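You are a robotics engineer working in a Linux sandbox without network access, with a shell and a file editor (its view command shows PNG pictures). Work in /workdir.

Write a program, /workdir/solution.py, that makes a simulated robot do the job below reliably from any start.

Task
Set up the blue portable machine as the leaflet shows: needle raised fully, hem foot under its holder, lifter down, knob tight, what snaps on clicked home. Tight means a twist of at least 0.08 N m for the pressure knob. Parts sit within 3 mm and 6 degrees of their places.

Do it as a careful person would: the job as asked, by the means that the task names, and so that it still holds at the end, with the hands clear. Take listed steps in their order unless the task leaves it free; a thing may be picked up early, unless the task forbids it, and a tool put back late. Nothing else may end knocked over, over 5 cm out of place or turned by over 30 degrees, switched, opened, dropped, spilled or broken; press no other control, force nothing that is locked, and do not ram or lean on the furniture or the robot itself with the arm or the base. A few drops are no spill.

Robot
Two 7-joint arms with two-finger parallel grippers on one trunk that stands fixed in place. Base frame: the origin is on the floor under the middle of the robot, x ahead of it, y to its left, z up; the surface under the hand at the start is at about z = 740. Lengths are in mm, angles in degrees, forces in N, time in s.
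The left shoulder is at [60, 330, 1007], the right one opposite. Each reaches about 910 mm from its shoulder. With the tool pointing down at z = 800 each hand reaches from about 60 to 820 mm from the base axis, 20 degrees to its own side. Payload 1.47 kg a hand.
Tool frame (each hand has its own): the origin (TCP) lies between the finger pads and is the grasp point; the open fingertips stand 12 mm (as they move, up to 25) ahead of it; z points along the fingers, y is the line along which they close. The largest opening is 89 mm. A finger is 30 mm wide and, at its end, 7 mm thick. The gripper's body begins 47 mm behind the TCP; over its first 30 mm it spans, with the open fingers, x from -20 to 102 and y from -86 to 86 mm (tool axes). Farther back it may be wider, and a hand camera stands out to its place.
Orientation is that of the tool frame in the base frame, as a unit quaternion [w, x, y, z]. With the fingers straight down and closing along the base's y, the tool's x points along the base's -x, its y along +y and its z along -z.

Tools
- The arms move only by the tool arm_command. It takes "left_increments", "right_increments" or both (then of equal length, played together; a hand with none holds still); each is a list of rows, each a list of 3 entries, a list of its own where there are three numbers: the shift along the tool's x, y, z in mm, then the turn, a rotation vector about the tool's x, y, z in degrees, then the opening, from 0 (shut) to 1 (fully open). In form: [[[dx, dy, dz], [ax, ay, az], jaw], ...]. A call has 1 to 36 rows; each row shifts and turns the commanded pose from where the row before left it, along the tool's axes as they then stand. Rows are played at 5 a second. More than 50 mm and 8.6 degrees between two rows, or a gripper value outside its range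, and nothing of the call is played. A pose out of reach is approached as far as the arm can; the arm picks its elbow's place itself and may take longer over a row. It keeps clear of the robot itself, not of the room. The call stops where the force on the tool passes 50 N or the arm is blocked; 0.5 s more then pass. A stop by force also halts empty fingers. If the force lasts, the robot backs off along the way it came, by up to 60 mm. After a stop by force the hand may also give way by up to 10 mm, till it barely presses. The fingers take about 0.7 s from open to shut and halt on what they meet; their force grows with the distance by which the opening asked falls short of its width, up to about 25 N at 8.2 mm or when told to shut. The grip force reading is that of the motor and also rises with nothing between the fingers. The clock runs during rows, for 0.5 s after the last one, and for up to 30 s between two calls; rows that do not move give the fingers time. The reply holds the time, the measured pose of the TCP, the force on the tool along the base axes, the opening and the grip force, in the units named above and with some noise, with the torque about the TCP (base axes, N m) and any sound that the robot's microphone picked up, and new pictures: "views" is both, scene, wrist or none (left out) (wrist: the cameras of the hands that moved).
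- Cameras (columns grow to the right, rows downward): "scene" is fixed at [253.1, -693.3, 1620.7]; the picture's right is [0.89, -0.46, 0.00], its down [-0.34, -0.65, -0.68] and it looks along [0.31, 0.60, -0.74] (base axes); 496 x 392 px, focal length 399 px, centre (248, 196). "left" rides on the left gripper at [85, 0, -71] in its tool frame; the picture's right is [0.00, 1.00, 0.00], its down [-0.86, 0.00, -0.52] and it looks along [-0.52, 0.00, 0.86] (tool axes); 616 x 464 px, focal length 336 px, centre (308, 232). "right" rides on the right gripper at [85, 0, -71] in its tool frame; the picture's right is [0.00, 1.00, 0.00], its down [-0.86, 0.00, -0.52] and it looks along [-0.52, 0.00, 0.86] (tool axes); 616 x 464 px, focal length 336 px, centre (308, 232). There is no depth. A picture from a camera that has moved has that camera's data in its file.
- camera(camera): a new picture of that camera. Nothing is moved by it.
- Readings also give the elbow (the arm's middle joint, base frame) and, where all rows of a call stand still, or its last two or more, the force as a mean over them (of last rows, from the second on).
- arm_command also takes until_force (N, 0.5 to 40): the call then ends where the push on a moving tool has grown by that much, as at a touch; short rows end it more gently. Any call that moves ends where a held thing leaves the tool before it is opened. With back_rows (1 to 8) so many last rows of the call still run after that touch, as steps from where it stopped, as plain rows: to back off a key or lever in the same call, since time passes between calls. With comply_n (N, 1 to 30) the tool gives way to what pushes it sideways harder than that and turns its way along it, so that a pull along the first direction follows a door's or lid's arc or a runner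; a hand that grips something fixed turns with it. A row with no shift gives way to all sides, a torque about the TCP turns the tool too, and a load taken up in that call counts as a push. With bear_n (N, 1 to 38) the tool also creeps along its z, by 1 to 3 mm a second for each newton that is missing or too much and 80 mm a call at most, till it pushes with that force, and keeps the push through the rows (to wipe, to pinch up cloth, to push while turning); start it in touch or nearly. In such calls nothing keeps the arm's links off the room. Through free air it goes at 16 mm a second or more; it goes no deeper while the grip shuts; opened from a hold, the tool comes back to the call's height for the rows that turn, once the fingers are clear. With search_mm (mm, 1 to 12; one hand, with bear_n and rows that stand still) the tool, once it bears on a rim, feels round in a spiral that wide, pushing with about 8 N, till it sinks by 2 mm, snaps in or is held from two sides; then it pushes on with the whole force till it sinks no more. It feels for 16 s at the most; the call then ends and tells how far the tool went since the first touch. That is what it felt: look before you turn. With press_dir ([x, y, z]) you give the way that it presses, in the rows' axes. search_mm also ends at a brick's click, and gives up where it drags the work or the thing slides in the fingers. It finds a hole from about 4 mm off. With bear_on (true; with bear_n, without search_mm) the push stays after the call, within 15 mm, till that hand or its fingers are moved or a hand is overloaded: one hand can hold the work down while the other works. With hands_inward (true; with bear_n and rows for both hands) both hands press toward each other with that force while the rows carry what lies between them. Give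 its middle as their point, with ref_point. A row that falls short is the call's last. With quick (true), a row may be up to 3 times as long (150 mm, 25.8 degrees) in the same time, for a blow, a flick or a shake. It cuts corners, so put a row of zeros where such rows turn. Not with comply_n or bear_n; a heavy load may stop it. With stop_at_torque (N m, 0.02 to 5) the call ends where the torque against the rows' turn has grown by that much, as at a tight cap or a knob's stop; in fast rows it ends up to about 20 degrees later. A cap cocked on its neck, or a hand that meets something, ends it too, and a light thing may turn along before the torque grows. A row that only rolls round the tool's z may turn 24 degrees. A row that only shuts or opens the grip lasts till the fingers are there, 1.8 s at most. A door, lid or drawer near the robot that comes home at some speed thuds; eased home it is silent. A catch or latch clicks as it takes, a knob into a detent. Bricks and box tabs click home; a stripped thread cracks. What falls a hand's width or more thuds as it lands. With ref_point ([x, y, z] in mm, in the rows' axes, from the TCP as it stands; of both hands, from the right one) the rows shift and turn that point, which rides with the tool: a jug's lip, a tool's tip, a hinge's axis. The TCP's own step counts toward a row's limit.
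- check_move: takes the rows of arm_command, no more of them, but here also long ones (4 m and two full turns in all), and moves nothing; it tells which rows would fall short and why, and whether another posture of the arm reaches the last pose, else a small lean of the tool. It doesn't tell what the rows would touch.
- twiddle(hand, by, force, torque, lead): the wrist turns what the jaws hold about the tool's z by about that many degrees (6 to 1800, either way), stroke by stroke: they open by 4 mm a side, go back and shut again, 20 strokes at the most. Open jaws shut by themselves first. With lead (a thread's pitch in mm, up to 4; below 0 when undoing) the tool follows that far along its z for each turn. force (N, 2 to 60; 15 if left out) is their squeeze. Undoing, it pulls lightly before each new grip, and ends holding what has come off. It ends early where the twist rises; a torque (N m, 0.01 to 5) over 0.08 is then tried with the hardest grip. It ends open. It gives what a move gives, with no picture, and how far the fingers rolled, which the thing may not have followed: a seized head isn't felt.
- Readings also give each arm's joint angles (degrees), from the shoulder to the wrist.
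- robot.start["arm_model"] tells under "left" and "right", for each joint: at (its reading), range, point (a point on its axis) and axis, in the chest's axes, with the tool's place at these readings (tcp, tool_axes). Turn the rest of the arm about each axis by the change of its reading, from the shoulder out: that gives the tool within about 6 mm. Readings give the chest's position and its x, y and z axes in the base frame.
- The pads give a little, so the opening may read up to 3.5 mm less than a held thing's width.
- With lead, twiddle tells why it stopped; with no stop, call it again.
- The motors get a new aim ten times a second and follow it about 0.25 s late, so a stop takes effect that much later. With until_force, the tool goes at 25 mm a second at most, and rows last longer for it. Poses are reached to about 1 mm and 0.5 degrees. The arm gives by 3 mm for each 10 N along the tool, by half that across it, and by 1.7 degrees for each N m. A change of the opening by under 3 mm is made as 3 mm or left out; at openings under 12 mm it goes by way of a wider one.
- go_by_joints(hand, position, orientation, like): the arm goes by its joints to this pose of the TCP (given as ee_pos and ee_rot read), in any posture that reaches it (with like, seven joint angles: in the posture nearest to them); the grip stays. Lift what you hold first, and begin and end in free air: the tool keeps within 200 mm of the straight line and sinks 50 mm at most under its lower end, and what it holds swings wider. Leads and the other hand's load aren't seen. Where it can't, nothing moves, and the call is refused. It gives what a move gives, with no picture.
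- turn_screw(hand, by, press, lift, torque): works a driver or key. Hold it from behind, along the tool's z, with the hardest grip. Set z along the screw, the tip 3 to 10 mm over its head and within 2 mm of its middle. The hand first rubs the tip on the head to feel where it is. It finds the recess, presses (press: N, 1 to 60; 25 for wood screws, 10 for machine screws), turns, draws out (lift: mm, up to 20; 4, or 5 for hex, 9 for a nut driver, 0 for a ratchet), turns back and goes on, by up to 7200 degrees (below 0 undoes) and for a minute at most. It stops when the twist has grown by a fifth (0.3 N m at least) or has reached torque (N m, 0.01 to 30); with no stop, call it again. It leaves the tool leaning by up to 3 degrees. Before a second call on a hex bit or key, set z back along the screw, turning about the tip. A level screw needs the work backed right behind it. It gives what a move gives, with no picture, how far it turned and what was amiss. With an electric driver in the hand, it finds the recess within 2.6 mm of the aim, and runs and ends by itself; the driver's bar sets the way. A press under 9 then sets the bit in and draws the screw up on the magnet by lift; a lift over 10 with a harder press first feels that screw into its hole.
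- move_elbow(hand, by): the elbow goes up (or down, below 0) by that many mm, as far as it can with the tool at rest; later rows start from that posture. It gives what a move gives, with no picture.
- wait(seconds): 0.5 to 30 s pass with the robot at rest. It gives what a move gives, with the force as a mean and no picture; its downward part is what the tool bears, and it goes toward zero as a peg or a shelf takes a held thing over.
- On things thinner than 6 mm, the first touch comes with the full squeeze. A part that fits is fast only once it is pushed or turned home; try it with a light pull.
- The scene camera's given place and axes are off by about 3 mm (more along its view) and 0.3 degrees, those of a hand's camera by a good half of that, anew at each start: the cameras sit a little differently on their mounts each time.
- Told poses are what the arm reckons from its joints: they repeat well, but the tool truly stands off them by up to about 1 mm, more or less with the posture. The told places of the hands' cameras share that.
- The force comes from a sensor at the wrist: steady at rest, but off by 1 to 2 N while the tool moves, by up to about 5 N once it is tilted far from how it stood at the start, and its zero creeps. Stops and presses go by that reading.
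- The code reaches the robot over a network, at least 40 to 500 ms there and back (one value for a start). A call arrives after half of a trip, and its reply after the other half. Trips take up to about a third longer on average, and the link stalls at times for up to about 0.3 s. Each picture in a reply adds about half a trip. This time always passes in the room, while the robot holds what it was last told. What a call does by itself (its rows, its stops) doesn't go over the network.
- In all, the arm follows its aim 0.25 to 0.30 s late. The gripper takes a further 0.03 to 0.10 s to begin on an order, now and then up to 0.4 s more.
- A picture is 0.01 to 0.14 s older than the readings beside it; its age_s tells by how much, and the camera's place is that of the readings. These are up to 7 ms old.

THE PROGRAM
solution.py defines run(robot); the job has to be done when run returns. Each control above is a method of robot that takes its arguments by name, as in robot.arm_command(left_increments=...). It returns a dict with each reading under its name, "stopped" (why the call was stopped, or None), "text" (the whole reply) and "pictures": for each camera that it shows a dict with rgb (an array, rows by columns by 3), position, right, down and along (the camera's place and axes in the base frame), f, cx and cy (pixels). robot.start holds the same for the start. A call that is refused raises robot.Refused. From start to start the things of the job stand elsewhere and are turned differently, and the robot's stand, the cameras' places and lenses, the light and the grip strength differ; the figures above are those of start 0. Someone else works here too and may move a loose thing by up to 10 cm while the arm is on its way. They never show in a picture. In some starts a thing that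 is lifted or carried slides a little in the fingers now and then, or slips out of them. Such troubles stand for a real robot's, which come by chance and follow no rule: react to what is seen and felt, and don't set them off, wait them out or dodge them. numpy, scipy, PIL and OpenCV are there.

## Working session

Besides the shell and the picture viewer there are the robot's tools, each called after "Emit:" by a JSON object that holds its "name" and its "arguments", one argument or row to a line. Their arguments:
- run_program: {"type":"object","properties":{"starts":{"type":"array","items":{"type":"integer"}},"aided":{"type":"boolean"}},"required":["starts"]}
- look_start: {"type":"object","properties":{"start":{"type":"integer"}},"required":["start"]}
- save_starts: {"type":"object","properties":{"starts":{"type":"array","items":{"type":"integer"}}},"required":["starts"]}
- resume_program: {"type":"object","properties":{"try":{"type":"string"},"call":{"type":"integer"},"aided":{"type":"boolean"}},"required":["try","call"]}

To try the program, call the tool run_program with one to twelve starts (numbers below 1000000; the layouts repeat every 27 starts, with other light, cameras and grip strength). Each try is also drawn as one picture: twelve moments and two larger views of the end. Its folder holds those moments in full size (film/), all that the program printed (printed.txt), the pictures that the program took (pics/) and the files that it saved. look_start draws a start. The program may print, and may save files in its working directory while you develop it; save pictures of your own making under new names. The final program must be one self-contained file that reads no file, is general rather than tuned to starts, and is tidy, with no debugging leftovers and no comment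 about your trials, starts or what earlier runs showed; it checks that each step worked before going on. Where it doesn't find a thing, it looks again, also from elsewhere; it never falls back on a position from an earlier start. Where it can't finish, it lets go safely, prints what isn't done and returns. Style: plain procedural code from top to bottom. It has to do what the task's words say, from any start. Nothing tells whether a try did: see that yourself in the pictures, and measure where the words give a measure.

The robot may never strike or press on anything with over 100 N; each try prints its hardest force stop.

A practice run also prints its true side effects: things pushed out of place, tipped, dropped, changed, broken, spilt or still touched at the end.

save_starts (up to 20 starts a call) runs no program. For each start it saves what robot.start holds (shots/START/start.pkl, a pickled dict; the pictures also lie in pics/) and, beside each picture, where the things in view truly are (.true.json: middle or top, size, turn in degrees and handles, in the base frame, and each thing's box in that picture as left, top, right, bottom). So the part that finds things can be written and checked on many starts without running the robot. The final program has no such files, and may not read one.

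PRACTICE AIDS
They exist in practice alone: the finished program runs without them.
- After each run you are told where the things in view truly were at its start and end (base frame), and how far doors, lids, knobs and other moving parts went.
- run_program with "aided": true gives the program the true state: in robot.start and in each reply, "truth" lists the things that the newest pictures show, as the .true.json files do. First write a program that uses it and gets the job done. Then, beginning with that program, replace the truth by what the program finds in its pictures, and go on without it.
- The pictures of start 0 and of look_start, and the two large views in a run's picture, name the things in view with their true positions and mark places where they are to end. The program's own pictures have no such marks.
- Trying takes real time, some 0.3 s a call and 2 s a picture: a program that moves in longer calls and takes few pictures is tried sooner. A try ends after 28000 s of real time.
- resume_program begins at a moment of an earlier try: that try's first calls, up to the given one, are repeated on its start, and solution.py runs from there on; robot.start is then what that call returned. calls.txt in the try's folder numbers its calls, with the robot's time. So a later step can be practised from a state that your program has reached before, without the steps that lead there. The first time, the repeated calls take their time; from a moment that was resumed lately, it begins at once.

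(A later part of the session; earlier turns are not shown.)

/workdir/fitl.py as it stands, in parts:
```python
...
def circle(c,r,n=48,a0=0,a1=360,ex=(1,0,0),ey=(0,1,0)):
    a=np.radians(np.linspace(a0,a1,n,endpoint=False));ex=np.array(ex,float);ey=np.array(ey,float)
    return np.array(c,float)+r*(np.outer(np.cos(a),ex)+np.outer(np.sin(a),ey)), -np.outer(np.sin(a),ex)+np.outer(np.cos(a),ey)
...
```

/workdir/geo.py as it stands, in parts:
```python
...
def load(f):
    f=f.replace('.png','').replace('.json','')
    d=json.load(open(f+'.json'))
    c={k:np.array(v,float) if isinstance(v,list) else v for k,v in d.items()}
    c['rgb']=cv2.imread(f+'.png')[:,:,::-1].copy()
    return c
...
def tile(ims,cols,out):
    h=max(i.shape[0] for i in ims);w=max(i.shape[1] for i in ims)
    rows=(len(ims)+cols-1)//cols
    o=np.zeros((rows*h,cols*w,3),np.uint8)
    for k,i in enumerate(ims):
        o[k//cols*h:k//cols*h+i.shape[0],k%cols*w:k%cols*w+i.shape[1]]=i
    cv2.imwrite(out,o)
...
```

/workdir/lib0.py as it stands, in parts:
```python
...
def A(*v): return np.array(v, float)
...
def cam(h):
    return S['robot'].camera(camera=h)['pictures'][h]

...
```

View /workdir/tmp/m.png

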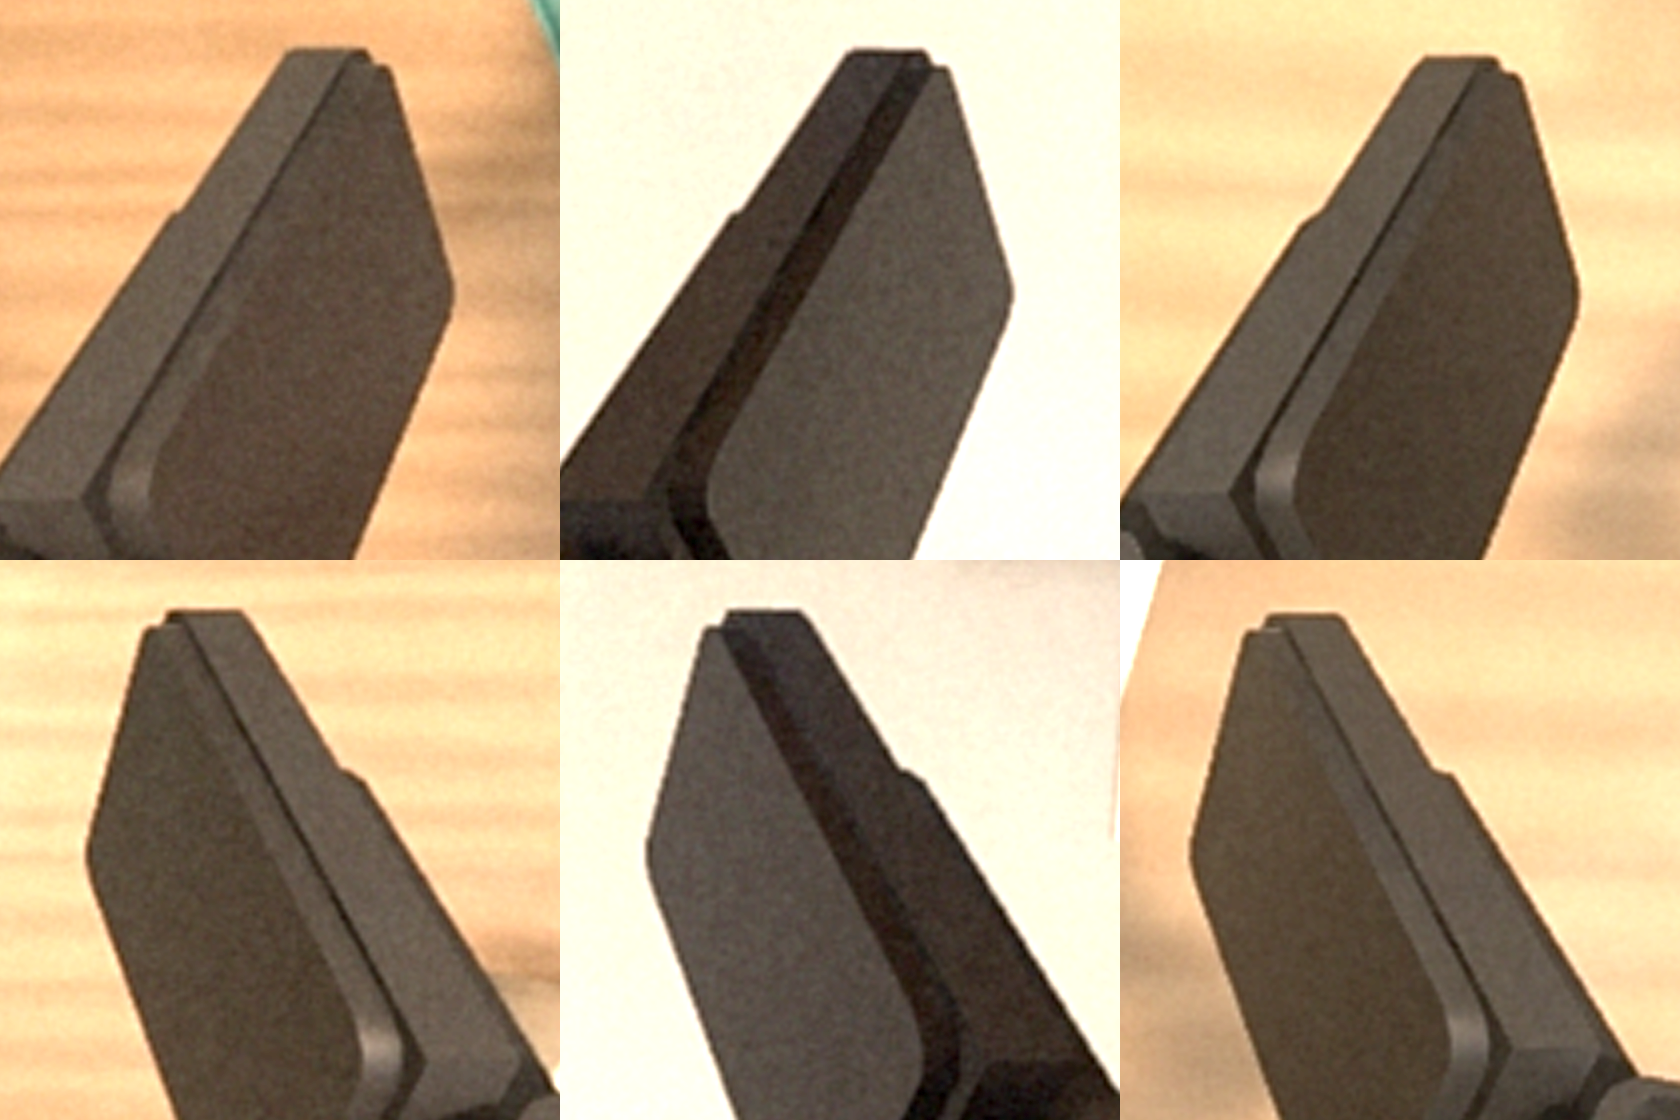

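```bash
cd /workdir; cat > t1.py <<'E'
from geo import *
ims=[]
for n in range(20):
    c=load(f'shots/{n}/pics/000_scene'); im=c['rgb'][:,:,::-1].copy()
    cv2.putText(im,str(n),(5,20),0,0.7,(0,255,255),2); ims.append(cv2.resize(im,None,fx=0.8,fy=0.8,interpolation=cv2.INTER_AREA))
tile(ims,5,'tmp/m.png')
import pickle
s=pickle.load(open('shots/3/start.pkl','rb'))
print({k:v for k,v in s['pictures']['left'].items() if k!='rgb'})
print(s['left_ee_pos'],s['left_ee_rot'])
E
python3 t1.py; cat runs/005_start0/pics/007_left.json; head -20 runs/005_start0/calls.txt
```

```text
{'position': array([ 306.3,  245.7, 1164.6]), 'right': array([-1.5e-03,  1.0e+00, -3.0e-04]), 'down': array([0.8555, 0.0014, 0.5177]), 'along': array([ 5.177e-01,  6.000e-04, -8.555e-01]), 'f': 336.3, 'cx': 308.0, 'cy': 232.0, 'age_s': 0.086}
[391.7, 246.0, 1093.9] [0.001, 0.0, 1.0, 0.0]
{"position": [565.9, 303.7, 958.0], "right": [-0.0033, -1.0, -0.0016], "down": [-1.0, 0.0033, 0.0015], "along": [-0.0015, 0.0016, -1.0], "f": 336.3, "cx": 308.0, "cy": 232.0, "age_s": 0.113}1 2.2 s go_by_joints
2 4.9 s go_by_joints
3 7.1 s go_by_joints
4 10.2 s go_by_joints
5 11.4 s wait
6 11.6 s camera
7 13.6 s go_by_joints
8 14.8 s wait
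9 15.0 s camera
10 16.3 s go_by_joints
11 17.5 s wait
12 17.7 s camera
13 18.9 s go_by_joints
14 20.1 s wait
15 20.3 s camera
16 22.1 s go_by_joints
17 23.3 s wait
18 23.5 s camera
19 26.0 s go_by_joints
20 27.2 s wait
```

View /workdir/tmp/m.png

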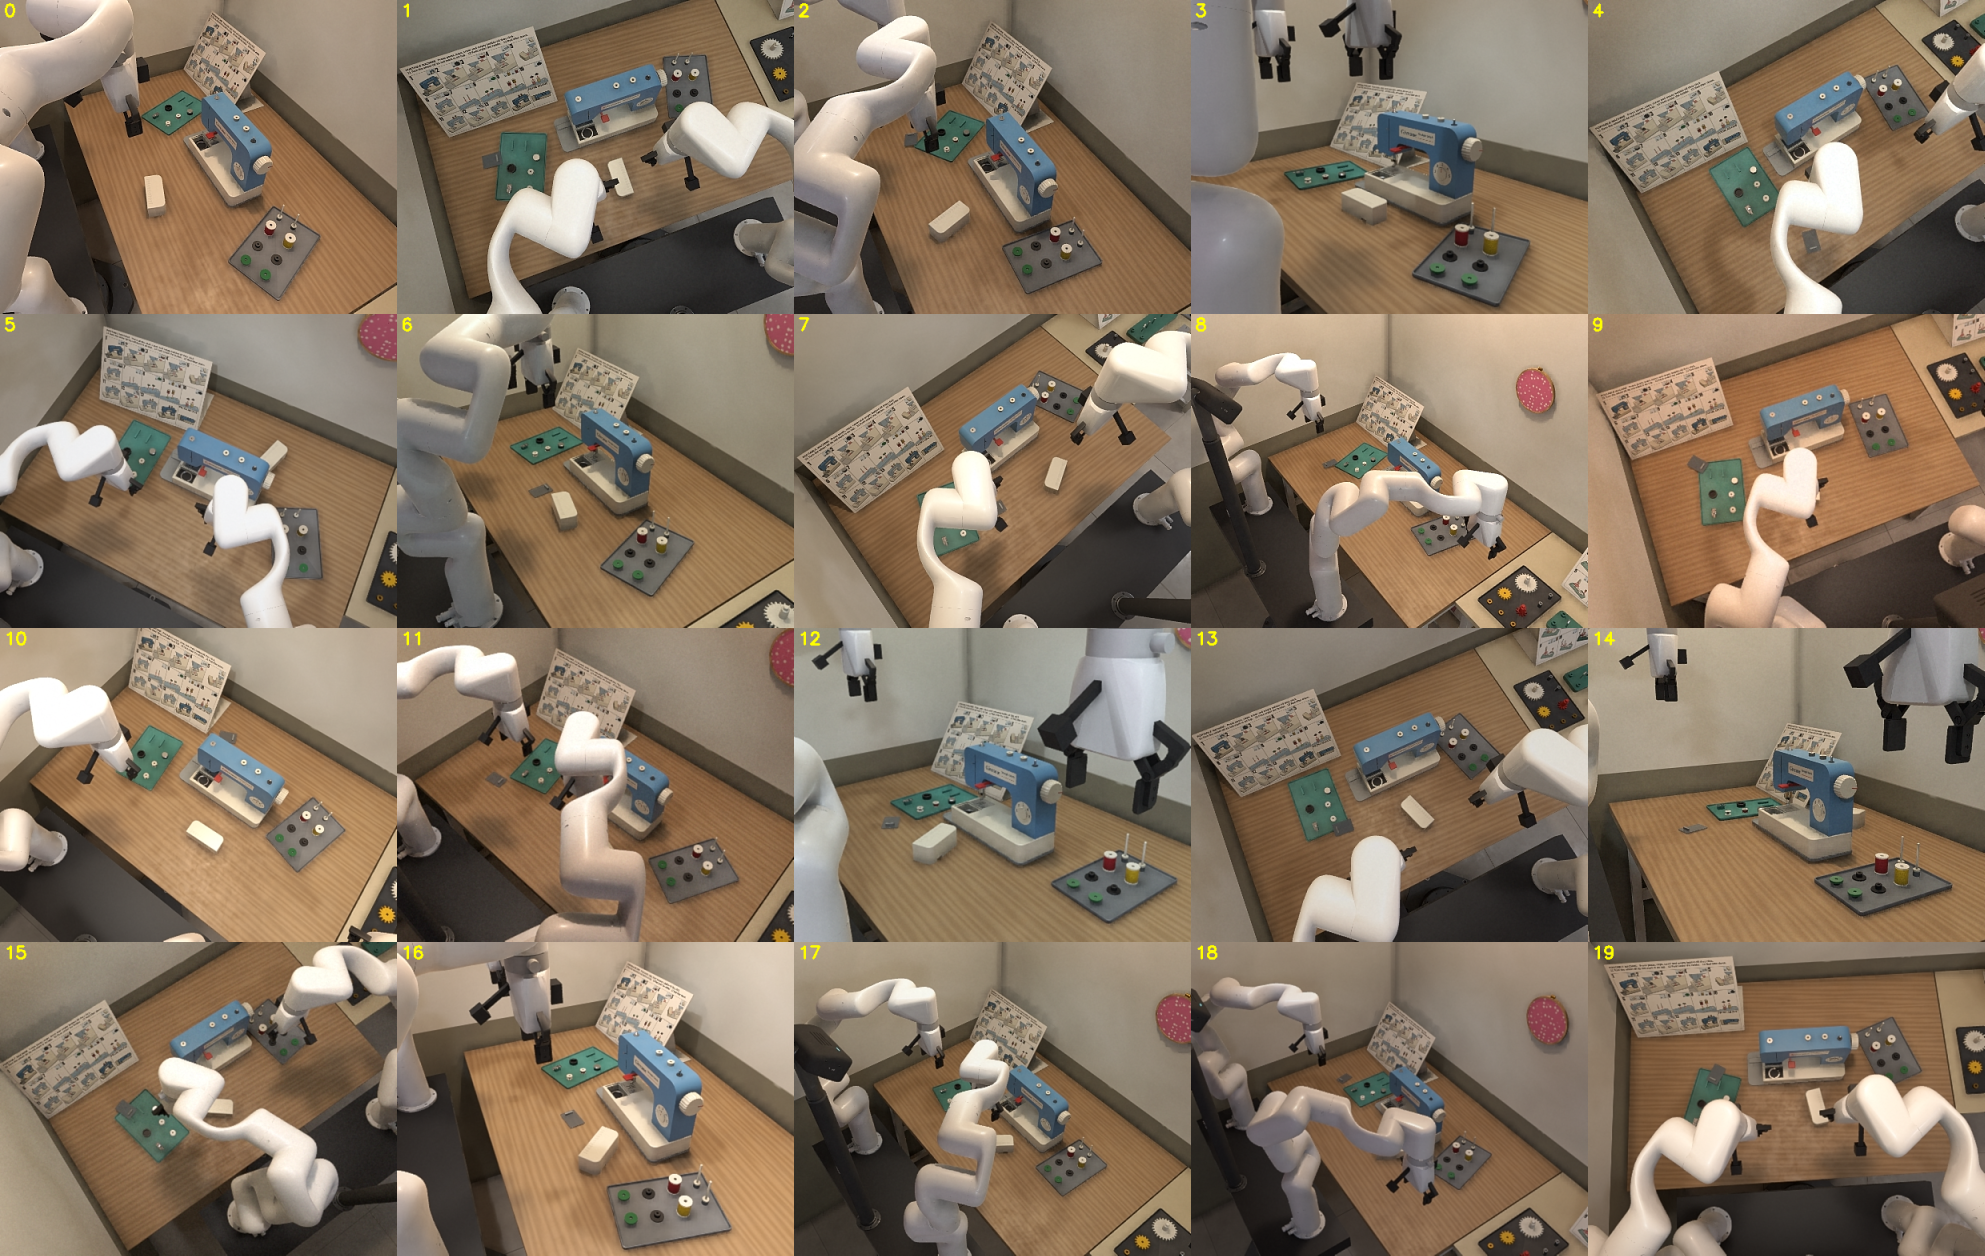

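```bash
mkdir -p /workdir/src; cd /workdir; cat > src/a_base.py <<'E'
import numpy as np
import cv2
from scipy.optimize import least_squares
from scipy.spatial.transform import Rotation

X, Y, Z = np.eye(3)
HANDS = ('left', 'right')
TABLE = 740.0
S = {}


class Trouble(Exception):
    """A step did not work out; the text says what was seen or felt."""


# ---------------------------------------------------------------- poses

def vec(*v):
    return np.array(v, float)


def unit(v):
    return np.asarray(v, float) / np.linalg.norm(v)


def turn(axis, deg):
    return Rotation.from_rotvec(unit(axis) * np.radians(deg)).as_matrix()


def pose(p=(0, 0, 0), R=np.eye(3)):
    T = np.eye(4)
    T[:3, :3], T[:3, 3] = R, p
    return T


def flat(x, y, z, yaw=0.0):
    return pose((x, y, z), turn(Z, yaw))


def inv(T):
    return pose(-T[:3, :3].T @ T[:3, 3], T[:3, :3].T)


def at(T, p):
    return np.asarray(p, float) @ T[:3, :3].T + T[:3, 3]


def shifted(T, d):
    return pose(T[:3, 3] + d, T[:3, :3])


def swung(T, point, axis, deg):
    R = turn(axis, deg)
    return pose(point - R @ point, R) @ T


def rotvec(R):
    return np.degrees(Rotation.from_matrix(R).as_rotvec())


def nudge(x):
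    """A pose from a shift (mm) and a rotation vector (degrees)."""
    return pose(x[:3], Rotation.from_rotvec(np.radians(x[3:6])).as_matrix())


def yaw_of(T):
    return np.degrees(np.arctan2(T[1, 0], T[0, 0]))


def wrap(deg):
    return (deg + 180) % 360 - 180


def aim(heading, lean, roll=180):
    """Tool axes: fingers leaning from straight down toward the heading; roll 180 has the camera on top."""
    return turn(Z, heading) @ turn(Y, -lean) @ np.diag([-1.0, 1.0, -1.0]) @ turn(Z, roll)

E
cat > src/c_edges.py <<'E'

# ---------------------------------------------------------------- edge models in pictures

def project(pic, points):
    c = (np.asarray(points, float) - pic['T'][:3, 3]) @ pic['T'][:3, :3]
    return c[..., :2] / np.maximum(c[..., 2:], 1) * pic['f'] + pic['centre']


def on_level(pic, uv, z):
    """Where the rays through these pixels meet the level z."""
    uv = (np.asarray(uv, float) - pic['centre']) / pic['f']
    d = np.concatenate([uv, np.ones(uv.shape[:-1] + (1,))], -1) @ pic['T'][:3, :3].T
    return pic['T'][:3, 3] + d * ((z - pic['T'][2, 3]) / np.minimum(d[..., 2:], -1e-3))


def sample(image, uv, how=cv2.INTER_LINEAR):
    uv = np.asarray(uv, np.float32)
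    n = uv.size // 2
    grid = np.resize(uv.reshape(-1, 2), (-(-n // 512) * 512, 2)).reshape(-1, 512, 2)
    out = cv2.remap(image, grid, None, how, borderMode=cv2.BORDER_REPLICATE)
    return out.reshape((-1,) + image.shape[2:])[:n].reshape(uv.shape[:-1] + image.shape[2:])


def inside(pic, uv, border=3):
    return np.all((uv > border) & (uv < np.array(pic['rgb'].shape[1::-1]) - 1 - border), -1)


def arc(centre, r, n=36, start=0, end=360, u=X, v=Y):
    """Edge points on a circle; each row holds a point and the edge's direction there."""
    a = np.radians(start + (np.arange(n) + 0.5) * (end - start) / n)[:, None]
    return np.hstack([centre + r * (np.cos(a) * u + np.sin(a) * v), np.cos(a) * v - np.sin(a) * u])


def line(a, b, n=10):
    a, b = np.array(a, float), np.array(b, float)
    return np.hstack([a + (b - a) * (np.arange(n)[:, None] + 1) / (n + 1), np.tile(unit(b - a), (n, 1))])


def outline(corners, gap=3.0):
    ends = zip(corners, list(corners[1:]) + [corners[0]])
    return np.vstack([line(a, b, max(1, int(np.linalg.norm(np.subtract(a, b)) / gap))) for a, b in ends])


def rectangle(x0, x1, y0, y1, z, gap=3.0):
    return outline([(x0, y0, z), (x1, y0, z), (x1, y1, z), (x0, y1, z)], gap)


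def placed(T, model):
    return np.hstack([at(T, model[:, :3]), model[:, 3:] @ T[:3, :3].T])


def across(pic, model):
    """Pixels of a model's points, and the picture's directions along and across the edge."""
    uv = project(pic, model[..., :3])
    along = project(pic, model[..., :3] + 0.1 * model[..., 3:]) - uv
    along /= np.linalg.norm(along, axis=-1, keepdims=True) + 1e-9
    return uv, along, along[..., ::-1] * (-1, 1)


def nearest_edges(pic, model, reach):
    """For each model point the best edge within reach (pixels): its place, normal and strength."""
    uv, along, normal = across(pic, model)
    s = np.arange(-reach - 1, reach + 1.01, 0.25)
    grid = uv[:, None] + normal[:, None] * s[:, None]
    profile = sum(sample(pic['soft'], grid + k * along[:, None], cv2.INTER_CUBIC) for k in (-1, 0, 1)) / 3
    step = np.linalg.norm(profile[:, 4:] - profile[:, :-4], axis=2)
    s = s[2:-2]
    peak = (step[:, 1:-1] >= step[:, :-2]) & (step[:, 1:-1] >= step[:, 2:])
    score = peak * np.sqrt(step[:, 1:-1]) * np.exp(-0.5 * (s[1:-1] / reach) ** 2)
    rows, i = np.arange(len(uv)), score.argmax(1) + 1
    a, b, c = step[rows, i - 1], step[rows, i], step[rows, i + 1]
    offset = s[i] + np.clip(0.125 * (a - c) / np.minimum(a - 2 * b + c, -1e-6), -0.25, 0.25)
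    shade = np.linalg.norm(profile[rows, i + 2], axis=1)
    return uv + normal * offset[:, None], normal, (score.max(1) > 0) * b / np.sqrt(shade + 30)


def fit_edges(pics, models, spread, reaches=(4, 2.5, 1.5), start=None):
    """Fit parameters, each expected within its spread of zero, so that models(x) lie on the pictures' edges.

    Gives the parameters and the share of the visible model points that found their edge."""
    spread = np.array(spread, float)
    x = np.zeros(len(spread)) if start is None else np.array(start, float)
    for reach in reaches:
        found, visible = [], 0
        for pic, model in zip(pics, models(x)):
            uv, normal, strength = nearest_edges(pic, model, reach)
            seen = inside(pic, uv) & (sample(pic['hidden'], uv, cv2.INTER_NEAREST) == 0)
            found.append((uv, normal, seen & (strength > 0.35)))
            visible += seen.sum()

        def misses(x):
            return np.concatenate([np.sum((project(pic, model[ok, :3]) - uv[ok]) * normal[ok], 1)
                                   for pic, model, (uv, normal, ok) in zip(pics, models(x), found)])

        for _ in range(3):
            miss = misses(x)
            J = np.array([(misses(x + d * 0.01) - miss) / 0.01 for d in np.eye(len(x))]).T
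            weight = 1 / (1 + (miss / max(0.4, reach / 4)) ** 2)
            x = x - np.linalg.solve(J.T * weight @ J + np.diag(spread ** -2.0), J.T @ (weight * miss) + x / spread ** 2)
    return x, np.sum(np.abs(misses(x)) < 0.8) / max(visible, 12)

E
cat > dv.py <<'E'
"""offline helpers"""
import json,glob,pickle,os,sys
import numpy as np,cv2
from geo import tile
def source(names=None):
    fs=sorted(glob.glob('/workdir/src/[a-y]_*.py'))
    return ''.join(open(f).read() for f in fs)
exec(compile(source(),'src','exec'))
def raw(f):
    f=f.replace('.png','').replace('.json','')
    d=json.load(open(f+'.json'));d['rgb']=cv2.imread(f+'.png')[:,:,::-1].copy();return d
def rawn(run,n,h='*'):
    return raw(glob.glob(f'/workdir/runs/{run:03d}_*/pics/{n:03d}_{h}.png')[0])
def simple(d,x=np.zeros(6)):
    u,s,vt=np.linalg.svd(np.array([d['right'],d['down'],d['along']]).T)
    return dict(rgb=d['rgb'],T=pose(d['position'],u@vt)@nudge(x),f=d['f'],centre=vec(d['cx']-.5,d['cy']-.5),soft=cv2.GaussianBlur(d['rgb'].astype(np.float32),(0,0),0.7),hidden=np.zeros(d['rgb'].shape[:2],np.uint8))
def show(pic,models=(),ctr=None,r=50,s=6,gain=1.2,text=None):
    if isinstance(models,np.ndarray): models=[models]
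    uvs=[project(pic,m[...,:3].reshape(-1,3)) for m in models]
    if r is None:
        o=np.zeros(2);size=(int(616*s),int(464*s))
    else:
        if ctr is None: ctr=(uvs[0].max(0)+uvs[0].min(0))/2
        o=np.round(ctr)-r;size=(int(2*r*s),int(2*r*s))
    im=cv2.warpAffine(pic['rgb'][:,:,::-1],np.array([[s,0,-o[0]*s],[0,s,-o[1]*s]],float),size,flags=cv2.INTER_CUBIC)
    im=np.clip(255*(im/255.*gain)**0.8,0,255).astype(np.uint8)
    for uv,col in zip(uvs,[(0,255,0),(255,0,255),(0,255,255),(255,255,0),(0,0,255)]*9):
        for p in np.clip((uv-o)*s,-9999,9999): cv2.circle(im,(int(round(p[0]*8)),int(round(p[1]*8))),8,col,-1,cv2.LINE_AA,3)
    if text: cv2.putText(im,str(text),(3,14),0,0.5,(0,255,255),1)
    return im
np.set_printoptions(precision=2,suppress=True,linewidth=160)
E
cat > t1.py <<'E'
from dv import *
MOUNT=pose((85,0,-70.8),np.array([[0,1,0],[-0.8560,0,-0.5170],[-0.5170,0,0.8560]]).T)
XL=np.array([1.96,-0.14,-0.12,-0.12,-0.03,-0.09])
def fm(k):
    yi,zp,xp,xf,yo,zt,yb=k
    m=[]
    for s in (1,-1):
        m+=[line((-xp+3,s*yi,zp),(xp-3,s*yi,zp),14),line((-xp,s*yi,zp-4),(-xp,s*yi,-22),20),line((xf,s*yo,zt-4),(xf,s*yo,zt-14),8),line((xf-.6,s*(yi+2.5),zt-.6),(xf-.6,s*(yo-.5),zt-.6),8),line((xf,s*yb,-8),(xf,s*yb,-23),10)]
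    return np.vstack(m)
k0=vec(44.35,10.5,13.5,16,51,12,52)
pics=[]
for n in (48,24,20,42,21,22,49):
    p=simple(rawn(4,n));p['T']=MOUNT@nudge(XL);pics.append(p)
for sp in ([0.001,2,2,2,2,2,2],):
    x,q=fit_edges(pics,lambda x:[fm(k0+x)]*len(pics),sp,(6,4,2.5,1.5))
    print(k0+x,q)
k=k0+x
for p in pics:
    print(*fit_edges([p],lambda x:[placed(MOUNT@nudge(XL)@inv(MOUNT@nudge(x)),fm(k))],[2,2,2,.17,.17,.17],(10,6,4,2.5,1.5)))
tile([show(pics[0],fm(k),(135,345),70,5,2),show(pics[0],fm(k),(475,345),70,5,2)],2,'tmp/m.png')
E
python3 t1.py
```

```text
[44.35 10.95 14.15 14.72 52.28 12.76 53.2 ] 0.9952380952380953
[ 1.79  0.06 -0.2  -0.02  0.07 -0.06] 1.0
[ 1.86  0.07 -0.17  0.    0.07 -0.03] 0.9833333333333333
[ 1.83  0.06 -0.17  0.    0.07 -0.05] 0.9666666666666667
[ 1.78  0.05 -0.19 -0.02  0.08 -0.06] 0.9916666666666667
[ 1.83  0.07 -0.19 -0.01  0.05 -0.06] 0.9833333333333333
[ 1.82  0.08 -0.2   0.    0.07 -0.06] 0.975
[ 1.8   0.06 -0.24 -0.02  0.07 -0.05] 1.0
```

View /workdir/tmp/m.png

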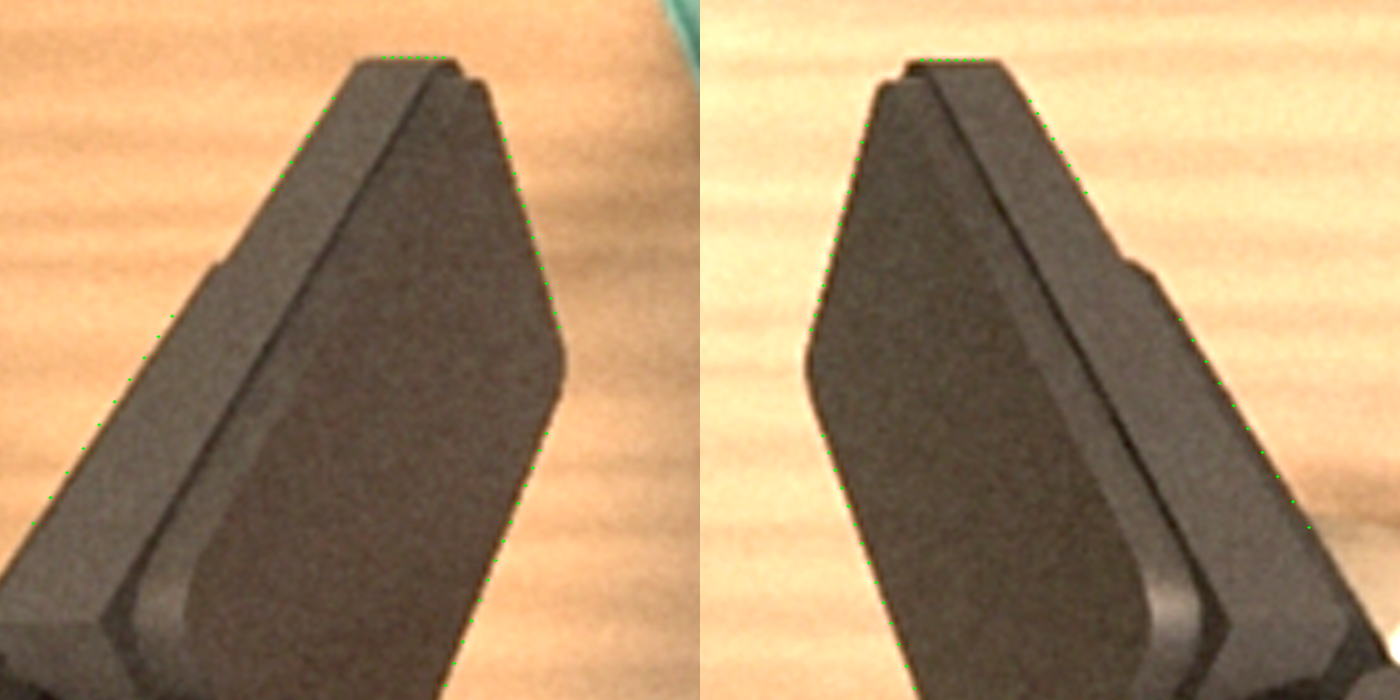

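```bash
cd /workdir; cat >> t1.py <<'E'
print('starts')
out=[]
for n in range(20):
    for h in HANDS:
        p=simple(raw(f'shots/{n}/pics/000_{h}'));p['T']=MOUNT
        g=np.array([(a,b,c,0,0,0) for a in np.arange(-5,5.1,1) for b in np.arange(-5,5.1,1) for c in (-4,-2,0,2,4)])
        def sc(x):
            uv,al,no=across(p,placed(MOUNT@inv(MOUNT@nudge(x)),fm(k)))
            return np.minimum(np.linalg.norm(sample(p['soft'],uv+1.5*no)-sample(p['soft'],uv-1.5*no),axis=1),60).mean()
        x0=max(g,key=sc)
        x,q=fit_edges([p],lambda x:[placed(MOUNT@inv(MOUNT@nudge(x)),fm(k))],[2,2,2,.17,.17,.17],(4,2.5,1.5),x0)
        print(n,h,x,round(q,2));out.append(np.r_[x,q])
out=np.array(out);o=out[out[:,6]>.8];print(o.mean(0),o.std(0))
E
python3 t1.py
```

```text
[44.35 10.95 14.15 14.72 52.28 12.76 53.2 ] 0.9952380952380953
[ 1.79  0.06 -0.2  -0.02  0.07 -0.06] 1.0
[ 1.86  0.07 -0.17  0.    0.07 -0.03] 0.9833333333333333
[ 1.83  0.06 -0.17  0.    0.07 -0.05] 0.9666666666666667
[ 1.78  0.05 -0.19 -0.02  0.08 -0.06] 0.9916666666666667
[ 1.83  0.07 -0.19 -0.01  0.05 -0.06] 0.9833333333333333
[ 1.82  0.08 -0.2   0.    0.07 -0.06] 0.975
[ 1.8   0.06 -0.24 -0.02  0.07 -0.05] 1.0
starts
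0 left [ 1.84  0.05 -0.14 -0.01  0.07 -0.02] 0.99
0 right [ 2.26 -0.82 -3.01  0.    0.1   0.11] 0.97
1 left [-0.15 -0.09  0.81 -0.01  0.    0.03] 0.99
1 right [-0.17  0.07 -0.1  -0.03 -0.02 -0.11] 0.93
2 left [ 0.72  0.36 -0.05 -0.02  0.11  0.16] 1.0
2 right [-0.22 -0.42 -1.56  0.02 -0.04 -0.04] 1.0
3 left [-1.22 -1.19  0.93  0.03 -0.06  0.01] 1.0
3 right [ 0.39 -0.29  1.51 -0.03  0.02  0.04] 1.0
4 left [-0.01 -1.04  2.2   0.    0.02 -0.01] 0.98
4 right [-0.52 -1.33  3.76  0.02 -0.12 -0.07] 1.0
5 left [-0.53  0.02 -0.09  0.01 -0.09 -0.11] 1.0
5 right [ 0.4  -0.68  2.51 -0.01 -0.03 -0.04] 1.0
6 left [-0.06 -0.84  3.23 -0.01  0.05  0.13] 1.0
6 right [ 0.01  0.13 -0.03  0.   -0.02 -0.04] 0.99
7 left [-0.39  0.36 -1.25  0.01 -0.02  0.04] 1.0
7 right [-0.6  -0.64  1.72  0.   -0.05  0.02] 1.0
8 left [-0.02 -0.34 -2.7   0.05  0.03  0.1 ] 0.98
8 right [ 0.38  0.01 -1.58  0.01 -0.08 -0.18] 1.0
9 left [-0.14 -0.08 -1.94  0.01  0.    0.1 ] 0.99
9 right [ 0.75  0.4   2.94 -0.05 -0.02 -0.02] 0.95
10 left [-0.89 -1.5   2.68 -0.   -0.04  0.11] 1.0
10 right [-0.38 -0.25  3.37 -0.04  0.02  0.08] 0.93
11 left [-0.87  0.57  1.32 -0.05 -0.01 -0.06] 0.99
11 right [-0.58  0.39 -0.27 -0.03 -0.09 -0.02] 1.0
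12 left [ 0.77  0.39  1.01 -0.    0.08  0.1 ] 0.93
12 right [ 0.78 -0.77  1.03 -0.02  0.06  0.03] 0.99
13 left [-1.17 -0.94  1.25  0.01 -0.05  0.04] 1.0
13 right [ 1.43  0.2   0.37 -0.02  0.05  0.08] 1.0
14 left [-0.46 -0.9   3.38  0.   -0.02 -0.03] 1.0
14 right [-0.12  1.49 -0.29 -0.08  0.01  0.01] 0.98
15 left [ 0.27  0.32 -0.34 -0.02  0.02 -0.03] 1.0
15 right [-0.19  1.4   0.24 -0.08 -0.07 -0.05] 1.0
16 left [ 0.09 -0.67  1.32  0.04 -0.04 -0.14] 1.0
16 right [ 1.68  0.5   1.09 -0.03  0.09 -0.11] 0.99
17 left [ 0.15  0.29 -2.81  0.01  0.03  0.04] 1.0
17 right [-0.59 -0.33  3.28  0.   -0.07 -0.22] 0.99
18 left [-0.02  0.61 -1.46 -0.04  0.05  0.07] 1.0
18 right [-1.11  0.13 -0.05 -0.   -0.15 -0.03] 0.98
19 left [ 1.04  0.04  4.41 -0.01  0.06 -0.11] 0.95
19 right [-1.22 -1.86 -0.51  0.01 -0.11 -0.04] 0.94
[ 0.03 -0.18  0.65 -0.01 -0.01 -0.    0.99] [0.82 0.71 1.87 0.03 0.06 0.09 0.02]
```

```bash
cd /workdir; cat > src/b_arm.py <<'E'

# ---------------------------------------------------------------- the arms' geometry

LOW = vec(-175, -116, -175, -3, -175, -95, -175)
HIGH = vec(175, 118, 175, 181, 175, 178, 175)
SHOULDER = {'left': vec(60, 330, 1007), 'right': vec(60, -330, 1007)}
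SENSE = {'left': vec(-1, 1, -1, 1, -1, 1, -1), 'right': np.ones(7)}
UPPER, FORE, PALM = vec(52.5, 0, 293), vec(-77.5, 0, 342.5), vec(-76, 0, 246.8)
FLIP = np.diag([-1.0, -1.0, 1.0])
WIDEST = 88.7


def spin(axis, angles):
    i, j = (0, 1) if axis == 'z' else (2, 0)
    R = np.zeros(np.shape(angles) + (3, 3)) + np.eye(3)
    R[..., i, i] = R[..., j, j] = np.cos(angles)
    R[..., j, i] = np.sin(angles)
    R[..., i, j] = -np.sin(angles)
    return R


def links(hand, joints):
    """Elbow, wrist, tool and joint axes for rows of joint angles."""
    a = np.radians(np.atleast_2d(joints) * SENSE[hand])
    R, axes, frames = np.eye(3), [], []
    for k, axis in enumerate('zyzyzyz'):
        R = R @ spin(axis, a[:, k])
        frames.append(R)
        axes.append(R[:, :, 2 if axis == 'z' else 1] * SENSE[hand][k])
    elbow = SHOULDER[hand] + frames[2] @ UPPER
    wrist = elbow + frames[3] @ FORE
    tcp = wrist + frames[5] @ PALM
    pivots = [SHOULDER[hand] + 0 * tcp] * 3 + [elbow, wrist, wrist, tcp]
    return dict(elbow=elbow, wrist=wrist, p=tcp, R=R @ FLIP, axes=np.stack(axes, 1), pivots=np.stack(pivots, 1))


def tool_pose(hand, joints):
    arm = links(hand, joints)
    return pose(arm['p'][0], arm['R'][0])


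def postures(hand, T, step=4.0):
    """Rows of joint angles that put the tool at T, one for each angle of the last joint and each branch."""
    last = np.arange(-170, 171, step)
    R6 = T[:3, :3] @ FLIP @ spin('z', -np.radians(last * SENSE[hand][6]))
    span = T[:3, 3] - R6 @ PALM - SHOULDER[hand]
    d = np.linalg.norm(span, axis=1, keepdims=True)
    u, la, lb = span / d, np.linalg.norm(UPPER), np.linalg.norm(FORE)
    out = []
    with np.errstate(invalid='ignore', divide='ignore'):
        a4 = np.arccos((d[:, 0] ** 2 - la ** 2 - lb ** 2) / (2 * la * lb))
        a4 += np.arctan2(UPPER[0], UPPER[2]) - np.arctan2(FORE[0], FORE[2])
        local = (spin('y', -a4) @ UPPER + FORE) / d
        ux, uz = np.sum(u * R6[:, :, 0], 1), np.sum(u * R6[:, :, 2], 1)
        for bend in (1, -1):
            a6 = np.arctan2(-ux, uz) + bend * np.arccos(local[:, 2] / np.hypot(ux, uz))
            R5 = R6 @ spin('y', -a6)
            v = np.einsum('nij,ni->nj', R5, u) * np.sign(local[:, :1])
            a5 = -np.arctan2(v[:, 1], v[:, 0])
            R3 = R5 @ spin('z', -a5) @ spin('y', -a4)
            for s in (1, -1):
                a1, a3 = np.arctan2(s * R3[:, 1, 2], s * R3[:, 0, 2]), np.arctan2(s * R3[:, 2, 1], -s * R3[:, 2, 0])
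                q = np.degrees(np.c_[a1, s * np.arccos(R3[:, 2, 2]), a3, a4, a5, a6]) * SENSE[hand][:6]
                out.append(np.c_[wrap(q), last])
        q = np.vstack(out)
        return q[np.all((q > LOW) & (q < HIGH), 1)]


def between(A, B, step, degrees):
    """Poses along the straight way from A to B, with B and without A."""
    rv = rotvec(A[:3, :3].T @ B[:3, :3])
    d = B[:3, 3] - A[:3, 3]
    n = int(max(np.linalg.norm(d) / step, np.linalg.norm(rv) / degrees)) + 1
    return [shifted(A @ nudge(np.r_[0, 0, 0, rv * k / n]), d * k / n) for k in range(1, n + 1)]


def follow(hand, joints, T):
    """The least change of the joints that takes the tool to a nearby pose, and what it then misses by."""
    for _ in range(3):
        arm = links(hand, joints)
        miss = np.c_[T[:3, 3] - arm['p'], 200 * np.radians(rotvec(T[:3, :3] @ arm['R'].transpose(0, 2, 1)))]
        J = np.concatenate([np.cross(arm['axes'], arm['p'][:, None] - arm['pivots']), 200 * arm['axes']], 2)
        step = J @ np.linalg.solve(J.transpose(0, 2, 1) @ J + 4 * np.eye(6), miss[..., None])
        joints = joints + np.clip(np.degrees(step[..., 0]), -25, 25)
    return joints, np.linalg.norm(miss, axis=1)


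def tip_depth(width):
    """How far the fingertips stand ahead of the tool's origin at this opening."""
    return np.sqrt(55.0 ** 2 - (width / 2 - 8.9) ** 2) - 30.0


def hand_balls(width):
    """The hand as balls (x, y, z, radius) in the tool's frame; the first ones are the fingers."""
    w, tip = width / 2, tip_depth(width)
    half = [(x, w + 4, tip - 4, 4) for x in (-11, 0, 11)]
    half += [(x, w + 6, tip - z, 6) for x in (-9, 9) for z in (14, 26)]
    half += [(x, w + 10, tip - 42, 11) for x in (-7, 7)]
    half += [(0, w + 26, tip - 56, 17), (0, w + 30, tip - 72, 17), (0, 28, -75, 29), (0, 18, -115, 39)]
    balls = [(x, s * y, z, r) for x, y, z, r in half for s in (1, -1)]
    balls += [(-42, y, z, 17) for y in (-18, 18) for z in (-93, -112)]
    return np.array(balls + [(87, 0, -81, 24), (58, 0, -108, 18), (0, 0, -160, 44), (0, 0, -205, 48), (0, 0, -245, 52)])


def arm_balls(hand, joints, width, load=()):
    """Centres of the balls of hand, load and arm for rows of joint angles, and their radii."""
    arm = links(hand, joints)
    tool = np.vstack([hand_balls(width), np.reshape(load, (-1, 4))])
    centres = [np.einsum('nij,kj->nki', arm['R'], tool[:, :3]) + arm['p'][:, None]]
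    centres += [(arm['elbow'] + k * (arm['wrist'] - arm['elbow']))[:, None] for k in (0, 0.25, 0.5, 0.75, 1)]
    return np.concatenate(centres, 1), np.r_[tool[:, 3], 90, 85, 80, 80, 65]


def block(T, x0, x1, y0, y1, z0, z1):
    return inv(T @ flat((x0 + x1) / 2, (y0 + y1) / 2, (z0 + z1) / 2)), vec(x1 - x0, y1 - y0, z1 - z0) / 2


def gaps(centres, radii, blocks):
    """Each ball's distance from the nearest block."""
    gap = np.full(centres.shape[:-1], 500.0)
    for back, half in blocks:
        d = np.abs(at(back, centres)) - half
        gap = np.minimum(gap, np.linalg.norm(np.maximum(d, 0), axis=-1) + np.minimum(d.max(-1), 0))
    return gap - radii


def strain(hand, joints):
    """How awkward postures are: near the joints' ends, stretched out, or with the elbow low or to the side."""
    arm = links(hand, joints)
    spare = np.minimum(joints - LOW, HIGH - joints)
    cost = np.sum(np.maximum(0, 25 - spare) ** 2, 1) * 0.2 + 1000 * (spare.min(1) < 3)
    cost += np.maximum(0, np.linalg.norm(arm['wrist'] - SHOULDER[hand], axis=1) - 610) ** 2 * 0.08
    upper, span = arm['elbow'] - SHOULDER[hand], arm['wrist'] - SHOULDER[hand]
    side = np.cross(span, Z)
    cost += 0.15 * np.abs(np.sum(upper * side, 1)) / (np.linalg.norm(side, axis=1) + 1)
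    return cost + 0.3 * np.maximum(0, 60 - upper[:, 2]) + 0.15 * (np.abs(joints[:, 2]) + 0.5 * np.abs(joints[:, 4]))

E
cat > t1.py <<'E'
from dv import *
import time
for n in range(20):
    s=pickle.load(open(f'shots/{n}/start.pkl','rb'))
    print(n,[ (tool_pose(h,np.array(s[h+'_joint angles']))[:3,3]-s[h+'_ee_pos']).round(1) for h in HANDS],s['left_ee_pos'],s['right_ee_pos'],np.round(s['left_joint angles']),np.round(s['right_joint angles']))
for h,T in (('left',pose((630,36,810),aim(0,48))),('left',pose((690,36,1010),aim(0,25))),('right',pose((690,-80,1010),aim(20,35))),('right',pose((560,-400,770),aim(0,35))),('left',pose((430,300,770),aim(0,70))),('left',pose((520,250,1115),aim(0,31)))):
    t=time.time();Q=postures(h,T);c=strain(h,Q);i=np.argsort(c)[:3];print(h,len(Q),Q[i].round(),c[i],links(h,Q[i[0]])['elbow'],time.time()-t)
    q,m=follow(h,Q[i],shifted(T,Z*30));print(m)
E
python3 t1.py
```

```text
0 [array([0.4, 0.2, 0.1]), array([-0.1,  0.1, -0. ])] [358.6, 157.3, 1155.4] [357.1, -160.4, 1179.2] [  62.  -26.  -23.  108.  -10.   96. -139.] [  70.  -26.  -28.  103.  -12.  100. -137.]
1 [array([-0.2, -0.1,  0.3]), array([ 0.1, -0.4, -0.5])] [351.5, 172.0, 1133.2] [385.0, -72.5, 1091.5] [  69.  -32.  -28.  114.  -14.   94. -136.] [  40.  -12.   -2.  110.   -0.   83. -141.]
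2 [array([-0.3, -0.2,  0.2]), array([0.1, 0.2, 0.2])] [380.4, 91.7, 1153.5] [341.8, -191.3, 1177.8] [  49.  -13.  -10.  100.   -2.   93. -141.] [  66.  -32.  -25.  107.  -13.  102. -138.]
3 [array([ 0.2,  0.3, -0.4]), array([-0.3,  0.1, -0.7])] [391.7, 246.0, 1093.9] [460.0, -50.8, 1117.1] [  83.  -45.  -44.  119.  -30.   95. -134.] [  27.    3.    9.   89.   -0.   88. -145.]
4 [array([-0.5, -0.5, -0. ]), array([-0.1,  0.1,  0.4])] [366.3, 139.5, 1111.9] [349.3, -177.1, 1183.1] [  70.  -26.  -28.  114.  -12.   89. -136.] [  70.  -29.  -27.  104.  -13.  102. -137.]
5 [array([ 0.2, -0.2,  0.3]), array([-0.1,  0.1, -0.4])] [382.6, 86.9, 1076.5] [397.4, -236.7, 1093.2] [  48.  -15.  -10.  114.   -3.   80. -141.] [  77.  -38.  -42.  119.  -25.   91. -139.]
6 [array([-0.3, -0.1,  0.1]), array([-0.3,  0.4, -0. ])] [373.3, 117.5, 1132.2] [366.8, -137.5, 1178.6] [  63.  -20.  -23.  108.   -8.   91. -138.] [  58.  -20.  -19.  100.   -6.   98. -141.]
7 [array([-0.1, -0.3, -0.1]), array([ 0. , -0.1,  0.7])] [415.1, 204.7, 1080.7] [364.3, -143.9, 1168.6] [  87.  -36.  -49.  117.  -26.   89. -135.] [  58.  -22.  -19.  104.   -7.   97. -141.]
8 [array([-0.1, -0.4, -0.3]), array([ 0.5,  0.8, -0.7])] [337.0, 200.6, 1165.7] [468.7, -645.1, 1116.8] [  68.  -35.  -26.  111.  -15.  101. -137.] [-28.   9. -11.  82.   2.  90. 141.]
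9 [array([-0.2, -0.5, -0.1]), array([-0. ,  0.1,  0. ])] [339.7, 195.0, 1162.3] [405.2, -532.7, 1083.3] [  58.  -32.  -20.  111.  -11.   99. -141.] [-50. -16.  17. 114.   4.  82. 146.]
10 [array([0.3, 0.1, 0.4]), array([-0.2,  0.1, -0. ])] [362.9, 147.3, 1155.4] [358.1, -597.4, 1126.9] [  48.  -22.  -12.  107.   -5.   95. -144.] [-40. -14.  -1. 105.  -0.  89. 138.]
11 [array([-0.1, -0.4, -0.1]), array([ 0.3, -0.5,  0.1])] [371.6, 121.5, 1126.3] [354.6, -166.1, 1117.6] [  48.  -19.  -11.  110.   -4.   89. -143.] [  68.  -31.  -28.  117.  -14.   91. -136.]
12 [array([-0. , -0.2,  0.2]), array([-0.5, -0.5,  0.5])] [361.2, 151.8, 1139.4] [346.0, -610.1, 1127.8] [  69.  -27.  -28.  111.  -12.   94. -136.] [-30. -14. -12. 105.  -3.  89. 138.]
13 [array([-0. ,  0.2, -0.3]), array([-0. ,  0.2, -0.5])] [332.0, 208.0, 1182.2] [373.2, -119.8, 1181.6] [  66.  -35.  -25.  108.  -14.  104. -138.] [  57.  -16.  -18.   97.   -5.   98. -141.]
14 [array([ 0.1,  0.1, -0.2]), array([ 0.4,  0.2, -0.1])] [362.0, 147.0, 1136.5] [465.4, -649.8, 1098.7] [  69.  -26.  -28.  111.  -12.   93. -136.] [-26.   8. -13.  85.   2.  86. 140.]
15 [array([ 0. ,  0.1, -0.2]), array([ 0. , -0.3, -0.4])] [443.7, 335.7, 1120.7] [457.9, -67.7, 1125.9] [-69. -32.  49. 108.  23.  94. 157.] [ -35.   45.  109.   86.  -44.  106. -114.]
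16 [array([-0. , -0.1,  0.4]), array([-0.4,  0.1, -0.1])] [361.8, 149.8, 1137.9] [360.0, -152.8, 1119.9] [  59.  -25.  -20.  111.   -8.   92. -140.] [  62.  -27.  -23.  115.  -10.   90. -139.]
17 [array([ 0. , -0.5, -0.3]), array([-0.1,  0.1,  0.3])] [345.7, 183.7, 1172.4] [378.2, -102.5, 1119.7] [  67.  -31.  -26.  108.  -13.  100. -138.] [  52.  -17.  -14.  108.   -4.   88. -141.]
18 [array([ 0.4,  0. , -0.3]), array([-0.8, -0.3, -0.6])] [370.0, 128.4, 1103.0] [327.6, -627.9, 1083.1] [  54.  -22.  -16.  115.   -6.   86. -141.] [-45. -15.  -2. 114.  -1.  82. 132.]
19 [array([-0.1, -0.1, -0.2]), array([ 0.4, -0.1, -0.2])] [349.2, 176.4, 1119.0] [374.9, -113.3, 1136.1] [  54.  -30.  -18.  118.   -9.   91. -142.] [  55.  -18.  -16.  106.   -5.   91. -141.]
left 233 [[  34.   33.   -5.  109. -103.   20.  126.]
 [  51.   45.   -7.  102.   85.  -28.  -46.]
 [  37.   45.   10.  101.   80.  -37.  -50.]] [10.18 10.28 11.42] [[ 230.52  222.06 1225.81]] 0.001367330551147461
[0.   0.03 0.01]
left 54 [[ 31.  28.  -4.  81. -12.  50.  34.]
 [ 22.  28.   8.  81. -20.  51.  38.]
 [ 40.  28. -16.  81.  -5.  49.  30.]] [2.46 4.21 5.97] [[ 217.98  238.5  1242.11]] 0.0007922649383544922
[0. 0. 0.]
right 87 [[ 25.  18.  -4. 102.   0.  25.   2.]
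 [ 16.  18.   6. 102.  -6.  25.   6.]
 [ 34.  18. -13. 102.   6.  25.  -2.]] [1.22 2.29 4.7 ] [[ 186.35 -274.19 1270.68]] 0.0007851123809814453
[0. 0. 0.]
right 232 [[-15.  24.   0. 145. -20. -25.   6.]
 [-18.  24.   4. 146. -16. -25.   2.]
 [-12.  25.  -4. 145. -24. -26.  10.]] [1.57 3.11 3.57] [[ 223.49 -373.31 1251.95]] 0.0008983612060546875
[0.05 0.05 0.05]
left 171 [[ 116.   71.  -54.  164. -151.   46. -110.]
 [ 113.   67.  -54.  165. -151.   48. -114.]
 [ 111.   64.  -55.  165. -151.   50. -118.]] [74.93 75.53 76.05] [[ -26.07   53.12 1074.32]] 0.0008091926574707031
[0.04 0.04 0.05]
left 123 [[ 16. -25.  -3. 128. -11.  46.  18.]
 [  6. -25.   5. 128.  -5.  46.  14.]
 [ -3. -25.  12. 129.   0.  46.  10.]] [2.38 3.06 6.82] [[ -11.13  352.69 1295.15]] 0.0007605552673339844
[0. 0. 0.]
```

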